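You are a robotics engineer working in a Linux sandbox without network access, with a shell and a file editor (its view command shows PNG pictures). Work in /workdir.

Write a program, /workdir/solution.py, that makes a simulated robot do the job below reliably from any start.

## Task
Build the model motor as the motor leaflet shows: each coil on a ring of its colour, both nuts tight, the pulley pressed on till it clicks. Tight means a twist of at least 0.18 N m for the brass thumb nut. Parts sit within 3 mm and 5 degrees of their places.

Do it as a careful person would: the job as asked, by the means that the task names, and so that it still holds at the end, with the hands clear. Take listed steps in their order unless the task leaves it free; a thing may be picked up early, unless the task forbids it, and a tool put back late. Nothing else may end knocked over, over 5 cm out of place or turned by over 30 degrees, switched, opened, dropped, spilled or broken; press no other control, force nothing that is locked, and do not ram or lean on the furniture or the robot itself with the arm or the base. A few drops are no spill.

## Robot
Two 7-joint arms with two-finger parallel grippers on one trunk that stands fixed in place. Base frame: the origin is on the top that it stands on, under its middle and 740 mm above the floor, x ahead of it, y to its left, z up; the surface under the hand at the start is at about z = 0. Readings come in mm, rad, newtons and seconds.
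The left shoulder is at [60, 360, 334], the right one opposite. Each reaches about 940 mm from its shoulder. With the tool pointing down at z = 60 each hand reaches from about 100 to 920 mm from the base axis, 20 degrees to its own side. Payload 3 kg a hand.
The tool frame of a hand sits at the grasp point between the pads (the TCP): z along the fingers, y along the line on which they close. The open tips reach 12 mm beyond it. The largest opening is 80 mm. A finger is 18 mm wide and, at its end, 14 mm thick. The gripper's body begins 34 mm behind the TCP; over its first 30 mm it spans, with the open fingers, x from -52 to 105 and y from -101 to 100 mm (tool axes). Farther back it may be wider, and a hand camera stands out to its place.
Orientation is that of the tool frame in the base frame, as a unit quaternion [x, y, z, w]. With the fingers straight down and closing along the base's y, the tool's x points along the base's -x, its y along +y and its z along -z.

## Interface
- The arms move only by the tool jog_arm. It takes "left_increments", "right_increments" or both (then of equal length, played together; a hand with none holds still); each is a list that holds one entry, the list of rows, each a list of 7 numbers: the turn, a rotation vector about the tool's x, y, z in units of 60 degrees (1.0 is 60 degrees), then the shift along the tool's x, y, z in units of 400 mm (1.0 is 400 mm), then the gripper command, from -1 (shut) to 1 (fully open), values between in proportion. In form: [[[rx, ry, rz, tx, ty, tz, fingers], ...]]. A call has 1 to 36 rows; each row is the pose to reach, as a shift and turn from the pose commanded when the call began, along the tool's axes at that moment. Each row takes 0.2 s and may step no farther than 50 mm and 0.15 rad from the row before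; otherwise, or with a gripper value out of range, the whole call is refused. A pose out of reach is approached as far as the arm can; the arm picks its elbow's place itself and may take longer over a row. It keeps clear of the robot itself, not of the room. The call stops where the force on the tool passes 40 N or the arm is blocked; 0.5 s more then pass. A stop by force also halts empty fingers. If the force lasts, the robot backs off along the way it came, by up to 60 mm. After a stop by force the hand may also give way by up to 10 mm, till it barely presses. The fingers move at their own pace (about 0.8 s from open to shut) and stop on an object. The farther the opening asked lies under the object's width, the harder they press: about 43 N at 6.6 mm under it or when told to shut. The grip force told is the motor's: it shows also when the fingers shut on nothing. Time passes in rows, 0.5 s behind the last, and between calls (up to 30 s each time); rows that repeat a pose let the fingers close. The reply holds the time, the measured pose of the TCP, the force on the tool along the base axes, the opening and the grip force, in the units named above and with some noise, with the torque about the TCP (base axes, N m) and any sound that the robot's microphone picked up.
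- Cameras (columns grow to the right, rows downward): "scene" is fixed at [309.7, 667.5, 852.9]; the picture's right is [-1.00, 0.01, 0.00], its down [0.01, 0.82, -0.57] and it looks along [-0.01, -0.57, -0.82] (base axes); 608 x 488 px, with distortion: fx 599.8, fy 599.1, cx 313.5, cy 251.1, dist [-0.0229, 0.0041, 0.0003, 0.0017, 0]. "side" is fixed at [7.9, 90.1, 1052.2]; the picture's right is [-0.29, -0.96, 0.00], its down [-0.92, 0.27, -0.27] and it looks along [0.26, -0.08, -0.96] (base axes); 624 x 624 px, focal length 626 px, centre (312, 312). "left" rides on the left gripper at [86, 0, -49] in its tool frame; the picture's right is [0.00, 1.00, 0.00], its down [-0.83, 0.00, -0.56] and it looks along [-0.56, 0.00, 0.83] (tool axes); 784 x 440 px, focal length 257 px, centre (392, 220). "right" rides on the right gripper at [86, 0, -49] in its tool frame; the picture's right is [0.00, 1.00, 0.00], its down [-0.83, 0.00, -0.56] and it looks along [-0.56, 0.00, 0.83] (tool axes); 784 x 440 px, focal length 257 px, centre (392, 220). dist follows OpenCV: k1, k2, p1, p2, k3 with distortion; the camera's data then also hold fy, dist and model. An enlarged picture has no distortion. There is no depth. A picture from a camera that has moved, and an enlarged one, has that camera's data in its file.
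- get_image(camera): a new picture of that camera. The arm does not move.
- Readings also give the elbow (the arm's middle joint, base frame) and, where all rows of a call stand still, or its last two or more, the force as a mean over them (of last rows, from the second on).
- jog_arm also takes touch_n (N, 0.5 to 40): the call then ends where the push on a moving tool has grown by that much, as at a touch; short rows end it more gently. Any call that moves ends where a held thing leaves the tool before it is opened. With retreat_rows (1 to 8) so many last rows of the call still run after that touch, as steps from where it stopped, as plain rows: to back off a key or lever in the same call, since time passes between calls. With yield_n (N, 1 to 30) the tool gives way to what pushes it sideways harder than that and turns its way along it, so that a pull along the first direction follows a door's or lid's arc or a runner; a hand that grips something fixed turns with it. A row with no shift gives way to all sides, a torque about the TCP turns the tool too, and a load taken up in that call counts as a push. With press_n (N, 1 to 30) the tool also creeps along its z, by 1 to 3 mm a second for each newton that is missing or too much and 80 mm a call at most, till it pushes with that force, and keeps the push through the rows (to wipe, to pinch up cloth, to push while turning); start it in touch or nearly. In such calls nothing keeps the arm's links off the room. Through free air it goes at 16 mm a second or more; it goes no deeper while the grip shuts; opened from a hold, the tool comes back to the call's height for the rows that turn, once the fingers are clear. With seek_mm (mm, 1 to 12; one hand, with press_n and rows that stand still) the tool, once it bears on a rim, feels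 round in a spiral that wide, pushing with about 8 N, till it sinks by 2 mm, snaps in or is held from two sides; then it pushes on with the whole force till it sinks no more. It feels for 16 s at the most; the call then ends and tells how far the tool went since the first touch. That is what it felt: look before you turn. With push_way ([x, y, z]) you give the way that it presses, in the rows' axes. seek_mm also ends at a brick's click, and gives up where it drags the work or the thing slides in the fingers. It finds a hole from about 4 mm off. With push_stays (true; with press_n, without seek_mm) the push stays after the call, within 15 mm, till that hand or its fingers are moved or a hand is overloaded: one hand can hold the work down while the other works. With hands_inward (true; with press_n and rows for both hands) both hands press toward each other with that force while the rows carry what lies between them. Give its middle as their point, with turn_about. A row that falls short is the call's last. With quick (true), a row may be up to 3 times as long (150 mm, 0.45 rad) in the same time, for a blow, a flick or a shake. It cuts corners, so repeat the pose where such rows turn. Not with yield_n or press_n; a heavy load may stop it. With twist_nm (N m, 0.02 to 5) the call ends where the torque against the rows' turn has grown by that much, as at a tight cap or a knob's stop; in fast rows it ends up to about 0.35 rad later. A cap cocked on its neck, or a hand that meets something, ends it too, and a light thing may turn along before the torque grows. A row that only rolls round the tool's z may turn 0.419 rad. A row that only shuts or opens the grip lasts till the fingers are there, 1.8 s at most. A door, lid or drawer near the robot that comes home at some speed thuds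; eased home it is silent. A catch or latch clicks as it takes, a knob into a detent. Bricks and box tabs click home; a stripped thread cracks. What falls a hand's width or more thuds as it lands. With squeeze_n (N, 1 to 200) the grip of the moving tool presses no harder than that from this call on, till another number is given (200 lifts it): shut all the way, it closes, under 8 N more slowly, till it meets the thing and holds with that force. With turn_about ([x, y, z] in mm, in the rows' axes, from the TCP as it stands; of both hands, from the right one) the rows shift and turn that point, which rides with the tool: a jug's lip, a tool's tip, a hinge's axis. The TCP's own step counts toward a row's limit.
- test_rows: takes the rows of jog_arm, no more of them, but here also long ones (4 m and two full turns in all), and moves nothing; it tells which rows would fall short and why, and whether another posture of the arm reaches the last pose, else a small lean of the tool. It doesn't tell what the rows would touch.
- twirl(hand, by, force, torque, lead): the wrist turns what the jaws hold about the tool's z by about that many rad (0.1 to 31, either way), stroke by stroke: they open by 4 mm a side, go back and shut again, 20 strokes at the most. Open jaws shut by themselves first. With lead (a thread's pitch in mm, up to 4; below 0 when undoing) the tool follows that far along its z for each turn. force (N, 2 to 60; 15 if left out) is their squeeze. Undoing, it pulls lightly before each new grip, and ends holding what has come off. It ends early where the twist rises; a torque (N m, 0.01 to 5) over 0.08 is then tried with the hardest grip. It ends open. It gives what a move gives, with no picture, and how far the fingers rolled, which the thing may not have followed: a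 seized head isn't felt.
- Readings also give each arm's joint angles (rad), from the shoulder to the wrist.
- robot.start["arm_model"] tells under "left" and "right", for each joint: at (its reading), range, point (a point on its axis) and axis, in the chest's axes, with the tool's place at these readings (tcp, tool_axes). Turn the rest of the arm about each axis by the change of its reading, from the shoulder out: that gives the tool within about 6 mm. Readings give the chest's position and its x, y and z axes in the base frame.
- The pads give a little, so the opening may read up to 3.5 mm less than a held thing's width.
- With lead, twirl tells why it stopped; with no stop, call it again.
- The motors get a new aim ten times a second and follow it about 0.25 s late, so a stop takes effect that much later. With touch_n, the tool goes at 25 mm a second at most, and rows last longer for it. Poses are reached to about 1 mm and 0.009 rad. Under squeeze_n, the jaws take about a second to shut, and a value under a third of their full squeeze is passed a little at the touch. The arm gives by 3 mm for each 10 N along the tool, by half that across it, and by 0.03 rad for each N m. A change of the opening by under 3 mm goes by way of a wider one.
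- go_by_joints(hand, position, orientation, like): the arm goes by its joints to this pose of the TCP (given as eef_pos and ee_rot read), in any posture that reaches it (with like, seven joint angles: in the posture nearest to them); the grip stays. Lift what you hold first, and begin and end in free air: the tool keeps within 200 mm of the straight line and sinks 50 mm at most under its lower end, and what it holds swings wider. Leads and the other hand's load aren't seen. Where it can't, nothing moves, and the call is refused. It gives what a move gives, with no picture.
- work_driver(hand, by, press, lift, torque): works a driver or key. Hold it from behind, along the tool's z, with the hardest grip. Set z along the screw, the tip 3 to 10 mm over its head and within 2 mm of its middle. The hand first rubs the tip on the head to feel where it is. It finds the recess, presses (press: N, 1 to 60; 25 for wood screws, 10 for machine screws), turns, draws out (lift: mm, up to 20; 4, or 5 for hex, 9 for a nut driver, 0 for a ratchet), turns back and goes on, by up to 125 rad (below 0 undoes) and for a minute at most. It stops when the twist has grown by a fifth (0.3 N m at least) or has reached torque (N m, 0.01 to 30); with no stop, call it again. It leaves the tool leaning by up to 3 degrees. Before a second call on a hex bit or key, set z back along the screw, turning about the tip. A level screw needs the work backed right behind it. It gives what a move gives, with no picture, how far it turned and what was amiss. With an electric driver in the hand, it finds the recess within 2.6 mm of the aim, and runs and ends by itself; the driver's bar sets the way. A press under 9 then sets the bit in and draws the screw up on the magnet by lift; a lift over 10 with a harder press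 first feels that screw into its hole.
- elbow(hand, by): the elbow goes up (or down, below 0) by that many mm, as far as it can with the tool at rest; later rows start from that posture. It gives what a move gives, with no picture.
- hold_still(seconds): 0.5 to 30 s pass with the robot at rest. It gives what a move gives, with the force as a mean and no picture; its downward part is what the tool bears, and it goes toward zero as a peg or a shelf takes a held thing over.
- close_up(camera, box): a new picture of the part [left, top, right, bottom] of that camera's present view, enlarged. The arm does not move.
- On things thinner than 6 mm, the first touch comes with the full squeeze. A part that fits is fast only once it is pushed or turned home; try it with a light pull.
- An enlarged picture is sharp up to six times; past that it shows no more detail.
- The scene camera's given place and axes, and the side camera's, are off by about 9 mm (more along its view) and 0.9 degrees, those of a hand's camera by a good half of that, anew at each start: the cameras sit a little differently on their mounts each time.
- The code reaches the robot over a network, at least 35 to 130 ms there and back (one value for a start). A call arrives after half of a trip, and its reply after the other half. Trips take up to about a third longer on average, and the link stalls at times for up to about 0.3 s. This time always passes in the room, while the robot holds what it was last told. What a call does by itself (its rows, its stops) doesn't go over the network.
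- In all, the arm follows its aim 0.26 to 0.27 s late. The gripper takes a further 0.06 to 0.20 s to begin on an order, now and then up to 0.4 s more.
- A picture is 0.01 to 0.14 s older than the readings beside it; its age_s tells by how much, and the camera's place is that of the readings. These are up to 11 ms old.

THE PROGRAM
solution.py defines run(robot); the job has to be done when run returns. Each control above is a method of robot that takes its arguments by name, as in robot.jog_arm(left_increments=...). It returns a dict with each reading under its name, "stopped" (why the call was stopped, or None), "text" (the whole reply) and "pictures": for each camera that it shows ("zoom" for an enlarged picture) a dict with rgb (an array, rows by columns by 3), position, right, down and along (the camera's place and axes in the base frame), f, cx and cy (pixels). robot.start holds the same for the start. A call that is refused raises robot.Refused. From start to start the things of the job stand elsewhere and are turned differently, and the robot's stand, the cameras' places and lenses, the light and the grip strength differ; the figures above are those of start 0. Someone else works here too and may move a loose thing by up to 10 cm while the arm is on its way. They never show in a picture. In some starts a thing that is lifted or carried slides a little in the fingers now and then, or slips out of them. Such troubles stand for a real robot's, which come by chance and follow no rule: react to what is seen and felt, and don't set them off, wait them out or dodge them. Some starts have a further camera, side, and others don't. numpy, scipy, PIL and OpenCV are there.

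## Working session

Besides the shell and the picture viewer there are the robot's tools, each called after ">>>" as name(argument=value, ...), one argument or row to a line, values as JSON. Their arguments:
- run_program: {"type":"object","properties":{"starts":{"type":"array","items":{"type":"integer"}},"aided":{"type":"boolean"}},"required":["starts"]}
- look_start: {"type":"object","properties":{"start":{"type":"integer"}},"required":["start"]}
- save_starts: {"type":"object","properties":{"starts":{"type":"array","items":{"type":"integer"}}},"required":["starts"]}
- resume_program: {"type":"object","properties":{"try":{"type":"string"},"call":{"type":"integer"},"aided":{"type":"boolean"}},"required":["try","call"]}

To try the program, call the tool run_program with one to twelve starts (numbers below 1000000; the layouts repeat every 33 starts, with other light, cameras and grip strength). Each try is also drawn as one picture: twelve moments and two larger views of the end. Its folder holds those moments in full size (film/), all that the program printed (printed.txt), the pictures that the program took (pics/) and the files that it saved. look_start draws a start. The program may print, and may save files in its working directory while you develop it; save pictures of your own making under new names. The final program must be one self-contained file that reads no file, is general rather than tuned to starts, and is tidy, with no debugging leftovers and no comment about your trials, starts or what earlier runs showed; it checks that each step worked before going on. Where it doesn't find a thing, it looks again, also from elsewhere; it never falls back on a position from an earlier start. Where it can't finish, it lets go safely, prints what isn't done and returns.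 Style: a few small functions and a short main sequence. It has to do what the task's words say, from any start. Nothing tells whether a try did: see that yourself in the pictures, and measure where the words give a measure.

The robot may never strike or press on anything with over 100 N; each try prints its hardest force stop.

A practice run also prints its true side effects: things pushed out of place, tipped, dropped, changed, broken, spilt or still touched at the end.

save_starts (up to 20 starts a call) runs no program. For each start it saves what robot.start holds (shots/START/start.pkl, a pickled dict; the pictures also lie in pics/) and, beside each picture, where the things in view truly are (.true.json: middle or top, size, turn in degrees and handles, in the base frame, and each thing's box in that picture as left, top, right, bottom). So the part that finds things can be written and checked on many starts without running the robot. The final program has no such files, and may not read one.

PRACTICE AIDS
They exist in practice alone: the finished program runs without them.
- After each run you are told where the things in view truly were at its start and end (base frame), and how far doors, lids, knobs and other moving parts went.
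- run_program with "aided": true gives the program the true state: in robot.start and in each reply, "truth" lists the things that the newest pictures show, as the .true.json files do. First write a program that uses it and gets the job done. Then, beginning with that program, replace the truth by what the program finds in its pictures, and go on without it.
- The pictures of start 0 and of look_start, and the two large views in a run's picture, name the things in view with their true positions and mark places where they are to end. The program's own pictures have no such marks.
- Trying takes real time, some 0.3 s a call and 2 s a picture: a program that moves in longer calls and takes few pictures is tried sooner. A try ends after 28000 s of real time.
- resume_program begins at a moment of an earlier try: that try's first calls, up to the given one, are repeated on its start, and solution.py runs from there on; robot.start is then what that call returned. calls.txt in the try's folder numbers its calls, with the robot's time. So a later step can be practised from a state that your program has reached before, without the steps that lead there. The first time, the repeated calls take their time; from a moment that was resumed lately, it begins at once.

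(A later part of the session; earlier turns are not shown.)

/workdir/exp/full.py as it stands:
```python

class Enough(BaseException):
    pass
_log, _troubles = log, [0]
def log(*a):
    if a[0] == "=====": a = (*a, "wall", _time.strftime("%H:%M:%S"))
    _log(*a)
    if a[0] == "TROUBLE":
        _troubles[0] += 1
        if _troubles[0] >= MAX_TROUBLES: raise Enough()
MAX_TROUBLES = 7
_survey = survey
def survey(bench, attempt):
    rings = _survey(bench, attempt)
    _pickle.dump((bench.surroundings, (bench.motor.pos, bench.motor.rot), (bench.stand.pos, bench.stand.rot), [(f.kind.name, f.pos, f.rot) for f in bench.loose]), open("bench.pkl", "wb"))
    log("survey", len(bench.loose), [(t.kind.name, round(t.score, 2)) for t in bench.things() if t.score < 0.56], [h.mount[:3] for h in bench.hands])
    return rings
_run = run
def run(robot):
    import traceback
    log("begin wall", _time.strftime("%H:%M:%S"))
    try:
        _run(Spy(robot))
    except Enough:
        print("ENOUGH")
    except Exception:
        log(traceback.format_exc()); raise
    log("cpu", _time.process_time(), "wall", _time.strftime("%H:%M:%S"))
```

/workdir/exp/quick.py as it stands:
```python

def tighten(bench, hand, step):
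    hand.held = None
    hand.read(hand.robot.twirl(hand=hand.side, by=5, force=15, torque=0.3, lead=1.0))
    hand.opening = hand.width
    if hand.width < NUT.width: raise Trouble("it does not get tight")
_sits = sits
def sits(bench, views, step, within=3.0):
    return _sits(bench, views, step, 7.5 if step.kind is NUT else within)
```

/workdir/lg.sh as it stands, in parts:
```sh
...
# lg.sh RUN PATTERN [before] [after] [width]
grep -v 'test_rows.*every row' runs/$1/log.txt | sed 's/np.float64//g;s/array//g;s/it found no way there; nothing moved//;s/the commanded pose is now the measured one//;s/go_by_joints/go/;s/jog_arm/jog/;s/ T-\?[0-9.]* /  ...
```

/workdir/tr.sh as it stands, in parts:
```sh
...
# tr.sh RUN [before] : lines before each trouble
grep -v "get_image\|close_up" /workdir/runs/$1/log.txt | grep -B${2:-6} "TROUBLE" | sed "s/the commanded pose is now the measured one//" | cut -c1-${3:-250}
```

```bash
cd /workdir; for r in 200 208 209 170; do echo "== $r"; grep -A3 "twirl" runs/032_start$r/log.txt | grep -v '^--\|get_image' | sed 's/{.by.: 31.*lead.: 1.0}//; s/the commanded pose is now the measured one//;s/F\[.*\] T[-0-9.]* / /' | grep "twirl\|depth" | paste - - | cut -c1-260; done
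```

```text
== 200
  #657 t960.5 twirl r   -> [314.3, 16.4, 109.8]  w38.9 g0.1  ['fingers rolled: 17.104', 'strokes: 6']	   depth [0.2 1.2 1.2] 0.6
  #660 t1025.5 twirl r   -> [314.2, 16.0, 104.0]  w38.9 g0.1  ['fingers rolled: 15.533', 'strokes: 6']	   depth [-0.2  1.1 -4.5] 0.3
  #663 t1074.0 twirl r   -> [313.3, 16.4, 107.0]  w38.7 g0.1  ['fingers rolled: 6.528', 'strokes: 5', 'stopped: the twist at the wrist rose to the torque asked for']	   depth [-0.4  1.4 -1.5] 0.1
  #718 t1250.8 twirl l   -> [312.9, -155.4, 111.2]  w38.6 g0.0  ['fingers rolled: 20.246', 'strokes: 7']	   depth [ 0.3 -0.3  2.7] 0.2
  #721 t1315.3 twirl l   -> [312.4, -155.1, 106.6]  w38.6 g0.1  ['fingers rolled: 15.708', 'strokes: 6']	   depth [ 0.  -1.3 -1.9] 0.7
  #724 t1383.4 twirl l   -> [311.4, -155.1, 112.7]  w39.2 g0.1  ['fingers rolled: 15.708', 'strokes: 6']	   depth [-0.6 -1.4  4.2] 0.3
  #727 t1423.3 twirl l   -> [310.2, -156.0, 110.7]  w39.3 g0.1  ['fingers rolled: 5.096', 'strokes: 4', 'stopped: the twist at the wrist rose to the torque asked for']	   depth [-0.9 -1.7  2.2] 0.3
== 208
  #560 t821.4 twirl r   -> [315.1, 166.2, 110.6]  w40.0 g0.0  ['fingers rolled: 17.453', 'strokes: 7']	   depth [0.1 0.2 2.4] 0.4
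  #563 t885.0 twirl r   -> [314.6, 167.0, 105.0]  w38.8 g0.1  ['fingers rolled: 15.708', 'strokes: 6']	   depth [-0.1  1.8 -3.1] 0.6
  #566 t935.2 twirl r   -> [315.2, 166.4, 106.6]  w38.8 g0.0  ['fingers rolled: 7.854', 'strokes: 5', 'stopped: it turns too hard, or the strokes slip, at about 0.29 N m']	   depth [ 0.8  1.1 -1.5] 0.3
  #620 t1062.5 twirl r   -> [315.2, -5.0, 107.0]  w38.8 g0.1  ['fingers rolled: 17.104', 'strokes: 6']	   depth [ 0.  -1.6 -1.2] 0.3
  #623 t1125.4 twirl r   -> [314.8, -5.1, 104.8]  w38.8 g0.1  ['fingers rolled: 15.533', 'strokes: 6']	   depth [ 0.2 -1.5 -3.4] 0.3
  #626 t1187.0 twirl r   -> [314.4, -5.3, 106.2]  w39.1 g0.1  ['fingers rolled: 9.111', 'strokes: 7']	   depth [-0.5 -1.5 -2. ] 0.4
  #629 t1257.8 twirl r   -> [312.1, -7.1, 112.5]  w39.5 g0.1  ['fingers rolled: 17.104', 'strokes: 6']	   depth [-2.4 -3.3  4.2] 0.9
  #632 t1325.2 twirl r   -> [311.2, -8.9, 110.2]  w39.3 g0.1  ['fingers rolled: 12.566', 'strokes: 7']	   depth [-0.8 -2.7  1.9] 0.7
  #635 t1400.5 twirl r   -> [306.1, -10.5, 112.2]  w39.6 g0.0  ['fingers rolled: 15.115', 'strokes: 7']	   depth [-3.5 -2.7  3.9] 0.4
  #638 t1463.5 twirl r   -> [305.9, -13.5, 112.4]  w40.1 g0.1  ['fingers rolled: 16.232', 'strokes: 6']	   depth [ 0.5 -4.   4.1] 0.3
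  #641 t1538.2 twirl r   -> [300.1, -15.2, 111.4]  w39.5 g0.1  ['fingers rolled: 14.661', 'strokes: 7']	   depth [-3.2 -3.8  3.1] 0.2
  #777 t1731.6 twirl r   -> [297.7, -17.3, 106.8]  w39.7 g0.0  ['fingers rolled: 8.919', 'strokes: 7', 'stopped: the twist at the wrist rose to the torque asked for']	   depth [-1.1 -3.5 -1.6] 0.6
== 209
  #377 t621.1 twirl r   -> [264.7, 65.6, 111.5]  w38.8 g0.1  ['fingers rolled: 17.104', 'strokes: 6']	   depth [-0.4  0.6  3.1] 0.6
  #380 t684.9 twirl r   -> [264.4, 65.8, 106.6]  w38.8 g0.0  ['fingers rolled: 15.708', 'strokes: 6']	   depth [-0.5  2.  -1.8] 0.6
  #383 t735.2 twirl r   -> [264.1, 65.1, 108.0]  w38.8 g0.1  ['fingers rolled: 7.906', 'strokes: 5', 'stopped: the twist at the wrist rose to the torque asked for']	   depth [-0.7  1.5 -0.3] 0.1
  #411 t791.2 twirl l   -> [264.3, -97.5, 120.3]  w0.0 g21.4  ['fingers rolled: 4.538', 'strokes: 2', 'stopped: the grip shut on nothing']	   depth [ 0.2  8.3 12. ] 0.3
  #495 t930.8 twirl l   -> [264.8, -106.3, 110.9]  w38.9 g0.1  ['fingers rolled: 19.199', 'strokes: 7']	   depth [ 0.6 -0.6  2.5] 0.7
  #498 t994.0 twirl l   -> [264.0, -106.0, 107.4]  w38.9 g0.2  ['fingers rolled: 15.708', 'strokes: 6']	   depth [ 0.1 -0.7 -1. ] 0.5
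  #501 t1020.4 twirl l   -> [263.5, -106.1, 108.6]  w39.8 g0.1  ['fingers rolled: 2.67', 'strokes: 3', 'stopped: the twist at the wrist rose to the torque asked for']	   depth [-0.  -1.4  0.2] 0.0
== 170
  #526 t796.6 twirl l   -> [314.9, 115.7, 108.3]  w38.9 g0.0  ['fingers rolled: 16.93', 'strokes: 6']	   depth [1.  1.9 0.1] 0.7
  #529 t859.5 twirl l   -> [314.4, 115.6, 106.6]  w38.9 g0.0  ['fingers rolled: 15.533', 'strokes: 6']	   depth [ 0.3  1.4 -1.5] 0.3
  #532 t922.3 twirl l   -> [312.9, 118.0, 108.4]  w39.0 g0.1  ['fingers rolled: 15.708', 'strokes: 6']	   depth [-0.7  3.7  0.4] 0.3
  #535 t987.5 twirl l   -> [313.9, 120.1, 111.3]  w39.8 g0.1  ['fingers rolled: 15.708', 'strokes: 6']	   depth [1.2 4.4 3.3] 0.3
  #538 t1052.1 twirl l   -> [311.5, 124.1, 111.2]  w39.4 g0.0  ['fingers rolled: 15.882', 'strokes: 6']	   depth [-1.2  5.4  3.2] 0.3
  #541 t1115.4 twirl l   -> [310.1, 127.3, 112.1]  w40.3 g0.1  ['fingers rolled: 15.708', 'strokes: 6']	   depth [-0.9  5.5  4.1] 0.3
  #544 t1166.5 twirl l   -> [310.2, 128.8, 109.3]  w40.3 g0.0  ['fingers rolled: 7.871', 'strokes: 5', 'stopped: the twist at the wrist rose to the torque asked for']	   depth [1.  3.8 1.3] 0.1
  #604 t1315.8 twirl r   -> [309.5, -43.0, 110.0]  w39.2 g0.1  ['fingers rolled: 17.802', 'strokes: 7']	   depth [-0.9 -0.3  2. ] 0.9
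  #607 t1377.9 twirl r   -> [309.7, -43.9, 104.4]  w39.2 g0.1  ['fingers rolled: 15.708', 'strokes: 6']	   depth [ 0.4 -0.5 -3.6] 0.4
  #610 t1443.0 twirl r   -> [306.6, -44.7, 110.6]  w39.4 g0.2  ['fingers rolled: 15.708', 'strokes: 6']	   depth [-2.4 -1.4  2.6] 0.5
  #613 t1506.7 twirl r   -> [307.0, -47.8, 111.1]  w40.1 g0.0  ['fingers rolled: 15.708', 'strokes: 6']	   depth [ 0.2 -2.2  3.1] 0.9
  #616 t1547.3 twirl r   -> [304.4, -48.5, 108.7]  w40.1 g0.0  ['fingers rolled: 5.009', 'strokes: 4', 'stopped: the twist at the wrist rose to the torque asked for']	   depth [-0.5 -1.2  0.7] 0.6
```

```bash
cd /workdir && grep -v "get_image\|close_up" runs/032_start209/log.txt | grep -B12 -A3 "shut on nothing" | cut -c1-220; grep -n "411" runs/032_start209/calls.txt | head -3 | cut -c1-300; ls runs/032_start209/film
```

```text
   close look nut [0.  0.4 0. ] 0 0.8
  #399 t756.9 go_by_joints l   -> [394.9, 72.9, 41.6] F[-0.7, -0.7, 0.4] T0.05 w36.3 g0.0 dq 0.05 
  #400 t758.5 jog_arm l [ 0.  0. 25.] {'touch_n': 8} -> [395.4, 72.7, 16.6] F[-0.1, -0.4, 0.6] T-0.03 w36.3 g0.0  
  #401 t759.5 jog_arm l [0. 0. 0.]  -> [395.3, 72.6, 16.6] F[0.6, -0.4, -0.2] T0.02 w25.0 g27.8  
  #402 t760.7 jog_arm l [  0.   0. -15.] {'touch_n': 8} -> [395.3, 72.9, 32.5] F[0.2, 0.3, -0.7] T0.0 w25.0 g28.4  
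  #403 t762.1 jog_arm l [  0.   0. -75.]  -> [394.8, 73.6, 107.5] F[-1.1, 0.7, -0.1] T-0.02 w25.0 g27.6  
  #405 t764.7 go_by_joints l   -> [265.6, -105.1, 138.2] F[-0.4, 0.3, -0.7] T0.0 w25.0 g27.9 dq 0.03 
   in hand [-0.3 -0.9 -0.2] [-0.   0.5 -0. ] [0.72, 0.75, 0.73] at [ 0.2 -0.9 16.4]
   motor [264.3 -20.8  -0.2] [-0.1 -0.5  0. ] -0.13 0.69
  #409 t766.2 go_by_joints l   -> [265.5, -105.1, 120.1] F[0.1, 0.9, 0.3] T0.0 w25.0 g28.0 dq 0.05 
  #410 t767.4 jog_arm l [ 0.2  0.  20. ] {'touch_n': 5} -> [264.8, -106.2, 112.3] F[0.0, -6.3, -8.5] T0.01 w25.0 g28.2  ['stopped in row 3 (left hand): TOUCH']
   depth [ 0.2 -1.1  6.1]
  #411 t791.2 twirl l  {'by': 31, 'force': 15, 'torque': 0.3, 'lead': 1.0} -> [264.3, -97.5, 120.3] F[0.1, 0.9, -0.7] T-0.04 w0.0 g21.4  ['fingers rolled: 4.538', 'strokes: 2', 'stopped: the grip shut on nothing']
   depth [ 0.2  8.3 12. ] 0.3
TROUBLE it does not get tight 
  #412 t792.4 jog_arm l [0. 0. 0.]  -> [264.3, -97.5, 120.2] F[0.0, 0.3, 0.3] T-0.02 w9.9 g0.1  
411:411 791.2 s twirl
00_0s.png
01_26s.png
02_66s.png
03_114s.png
04_144s.png
05_208s.png
06_262s.png
07_361s.png
08_458s.png
09_621s.png
10_994s.png
11_1096s.png
```

```bash
cd /workdir && grep -v "get_image\|close_up" runs/032_start187/log.txt | sed -n '/===== red/,/TROUBLE it does not go on/p' | sed "s/F\[.*\] T[-0-9.]* / /;s/the commanded pose is now the measured one//;s/it found no way there; nothing moved//" | grep -v "go_by_joints [lr] " | cut -c1-170 | head -70
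```

```text
===== red coil 29 wall 01:30:35
  #34 test l other posture 22 row 7: the arm would meet the robot's body
  #35 t52.0 jog_arm l [0. 0. 0.]  -> [149.3, 750.0, 379.6]  w40.2 g0.1  
   plan left  tilt -15 cost 24 open 40.0 [140.3 -64.6  12. ]
  #44 t68.6 jog_arm l [12.9  0.  48.3] {'touch_n': 8} -> [141.3, -64.5, 66.1]  w40.2 g0.1  
   close look red coil [-1.  -1.6 -0. ] 0 0.9
  #47 t71.3 jog_arm l [ 6.5  0.  24.1] {'touch_n': 8} -> [140.2, -65.8, 26.6]  w40.2 g0.0  
  #48 t72.2 jog_arm l [0. 0. 0.]  -> [140.2, -65.8, 26.7]  w28.6 g35.0  
  #49 t73.4 jog_arm l [ -3.9   0.  -14.5] {'touch_n': 8} -> [140.7, -65.8, 40.9]  w28.6 g34.7  
  #50 t74.8 jog_arm l [-19.4   0.  -72.4]  -> [139.2, -66.2, 116.9]  w28.6 g34.5  
  #54 go_by_joints left REFUSED  [ 244. -381.   95.] [1.05, 0.94, 0.32, 1.35, -0.04, 0.77, -1.1]
  #60 t111.5 jog_arm l [20.7  0.  77.3] {'touch_n': 4} -> [501.5, -84.3, 27.8]  w28.6 g34.5  
  #61 t112.5 jog_arm l [0. 0. 0.]  -> [501.5, -84.3, 27.8]  w39.4 g0.0  
  #62 t113.3 jog_arm l [-10.4   0.  -38.6]  -> [501.5, -83.9, 68.1]  w39.4 g0.1  
   close look red coil [-0.8 -1.5 -0. ] 0 0.88
  #64 t114.3 jog_arm l [-10.4   0.  -38.6]  -> [501.0, -84.4, 108.7]  w39.4 g0.0  
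   plan left  tilt -15 cost 20 open 40.0 [499.9 -85.4  12. ]
  #68 t124.6 jog_arm l [12.9  0.  48.3] {'touch_n': 8} -> [501.3, -85.5, 66.5]  w39.4 g0.1  
   close look red coil [ 0.6 -0.  -0. ] 0 0.88
  #71 t127.3 jog_arm l [ 6.5  0.  24.1] {'touch_n': 8} -> [501.4, -85.4, 26.8]  w39.4 g0.1  
  #72 t128.3 jog_arm l [0. 0. 0.]  -> [501.4, -85.4, 26.9]  w29.1 g35.3  
  #73 t129.4 jog_arm l [ -3.9   0.  -14.5] {'touch_n': 8} -> [501.4, -86.4, 41.3]  w29.1 g35.0  
  #74 t131.0 jog_arm l [-19.4   0.  -72.4]  -> [500.6, -87.5, 117.3]  w0.1 g27.0  
TROUBLE it slipped out of the fingers 
  #75 t132.0 jog_arm l [0. 0. 0.]  -> [500.6, -87.5, 117.3]  w9.9 g0.0  
  #76 t134.7 jog_arm l [-13.9   0.  -52. ] {'touch_n': 15} -> [500.3, -85.7, 170.2]  w9.9 g0.1  
  #78 t136.4 jog_arm l [0. 0. 0.]  -> [500.3, -85.7, 170.0]  w80.0 g0.0  
  #89 t149.6 jog_arm r [0. 0. 0.]  -> [149.9, -749.8, 379.9]  w79.7 g0.1  
  #138 test l other posture 22 row 8: joint 2, 4 at its end (1 is at the shoulder)
  #139 t196.3 jog_arm l [0. 0. 0.]  -> [150.1, 750.2, 380.0]  w39.7 g0.1  
   plan left  tilt -15 cost 24 open 40.0 [351.3 -53.4  12. ]
  #147 t210.3 jog_arm l [12.9  0.  48.3] {'touch_n': 8} -> [352.0, -53.7, 65.9]  w39.7 g0.0  
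   close look red coil [-1.8 -0.3  0. ] 0 0.89
  #150 t212.9 jog_arm l [ 6.5  0.  24.1] {'touch_n': 8} -> [350.3, -54.7, 26.5]  w39.7 g0.1  
  #151 t213.9 jog_arm l [0. 0. 0.]  -> [350.4, -54.5, 26.5]  w29.1 g35.1  
  #152 t215.1 jog_arm l [ -3.9   0.  -14.5] {'touch_n': 8} -> [350.2, -53.7, 41.6]  w29.1 g34.8  
  #153 t216.5 jog_arm l [-19.4   0.  -72.4]  -> [348.6, -52.4, 116.9]  w29.1 g34.7  
  #157 go_by_joints left REFUSED  [ 244. -381.   95.] [1.05, 0.94, 0.32, 1.35, -0.04, 0.77, -1.1]
  #164 t254.3 jog_arm l [20.7  0.  77.3] {'touch_n': 4} -> [498.7, -142.8, 27.0]  w29.1 g35.6  
  #165 t255.8 jog_arm l [0. 0. 0.]  -> [498.7, -142.8, 27.0]  w39.7 g0.1  
  #166 t256.6 jog_arm l [-10.4   0.  -38.6]  -> [498.1, -140.9, 66.6]  w39.7 g0.1  
   close look red coil [2.2 1.5 0. ] 0 0.9
  #168 t257.7 jog_arm l [-10.4   0.  -38.6]  -> [497.8, -142.0, 106.0]  w39.7 g0.1  
   plan left  tilt -15 cost 20 open 40.0 [ 501.5 -142.3   12. ]
  #172 t265.8 jog_arm l [12.9  0.  48.3] {'touch_n': 8} -> [500.9, -142.0, 65.9]  w39.7 g0.0  
   close look red coil [-0.1  0.3 -0. ] 0 0.91
  #175 t268.5 jog_arm l [ 6.5  0.  24.1] {'touch_n': 8} -> [500.8, -141.3, 25.8]  w39.7 g0.1  
  #176 t269.7 jog_arm l [0. 0. 0.]  -> [500.9, -141.2, 25.7]  w28.4 g35.1  
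  #177 t270.9 jog_arm l [ -3.9   0.  -14.5] {'touch_n': 8} -> [500.9, -140.7, 40.7]  w28.4 g35.0  
  #178 t272.2 jog_arm l [-19.4   0.  -72.4]  -> [501.7, -140.3, 116.9]  w28.4 g35.0  
  #182 go_by_joints left REFUSED  [ 244. -381.   94.] [1.05, 0.94, 0.33, 1.34, -0.04, 0.77, -1.1]
  #188 t307.6 jog_arm l [20.7  0.  77.3] {'touch_n': 4} -> [500.4, -143.2, 26.1]  w28.5 g35.2  
  #189 t308.6 jog_arm l [0. 0. 0.]  -> [500.2, -143.3, 26.0]  w39.7 g0.0  
  #190 t309.6 jog_arm l [-10.4   0.  -38.6]  -> [500.0, -141.7, 67.1]  w39.7 g0.0  
   close look red coil [ 2.2  0.6 -0. ] 0 0.9
  #192 t310.6 jog_arm l [-10.4   0.  -38.6]  -> [500.2, -142.4, 105.4]  w39.7 g0.1  
   plan left  tilt -15 cost 20 open 40.0 [ 503.1 -143.4   12. ]
  #196 t318.7 jog_arm l [12.9  0.  48.3] {'touch_n': 8} -> [502.3, -143.0, 66.0]  w39.7 g0.1  
   close look red coil [ 0.1 -0.2  0. ] 0 0.9
  #199 t321.5 jog_arm l [ 6.5  0.  24.1] {'touch_n': 8} -> [503.2, -142.7, 26.0]  w39.7 g0.0  
  #200 t322.6 jog_arm l [0. 0. 0.]  -> [503.4, -142.7, 26.2]  w28.5 g35.5  
  #201 t323.8 jog_arm l [ -3.9   0.  -14.5] {'touch_n': 8} -> [503.4, -142.9, 41.3]  w28.5 g34.9  
  #202 t325.2 jog_arm l [-19.4   0.  -72.4]  -> [502.4, -142.9, 116.0]  w28.5 g34.7  
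  #206 go_by_joints left REFUSED  [ 244. -381.   94.] [1.05, 0.94, 0.32, 1.34, -0.04, 0.77, -1.1]
  #212 t361.5 jog_arm l [20.7  0.  77.3] {'touch_n': 4} -> [499.4, -143.4, 26.7]  w28.5 g35.0  
  #213 t362.5 jog_arm l [0. 0. 0.]  -> [499.4, -143.4, 26.7]  w39.8 g0.0  
  #214 t363.3 jog_arm l [-10.4   0.  -38.6]  -> [498.5, -143.8, 66.4]  w39.8 g0.1  
   close look red coil [2.4 1.2 0. ] 0 0.91
  #216 t364.2 jog_arm l [-10.4   0.  -38.6]  -> [498.5, -143.8, 106.6]  w39.8 g0.1  
   plan left  tilt -15 cost 20 open 40.0 [ 502.1 -142.8   12. ]
```

```bash
cd /workdir; ls; wc -l src/*.py exp/full.py exp/skip.py exp/quick.py; cat mk.sh
```

```text
__pycache__
dv.py
ed.py
exp
lg.sh
mk.sh
mont.py
pics
py.sh
runs
shots
solution.py
src
start0
tr.sh
truth.py
v
vis0.py
   73 src/a_head.py
  161 src/b_kit.py
  177 src/c_arm.py
  138 src/d_plan.py
   46 src/dev.py
  183 src/e_see.py
   75 src/f_map.py
  150 src/g_find.py
  205 src/h_bench.py
  351 src/i_handle.py
   92 src/j_main.py
   28 exp/full.py
   28 exp/skip.py
    9 exp/quick.py
 1716 total
#!/bin/bash
# mk.sh exp.py : dev build
cd /workdir; cat src/[a-z]_*.py src/dev.py "$@" > solution.py; python3 -m py_compile solution.py && echo built
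```

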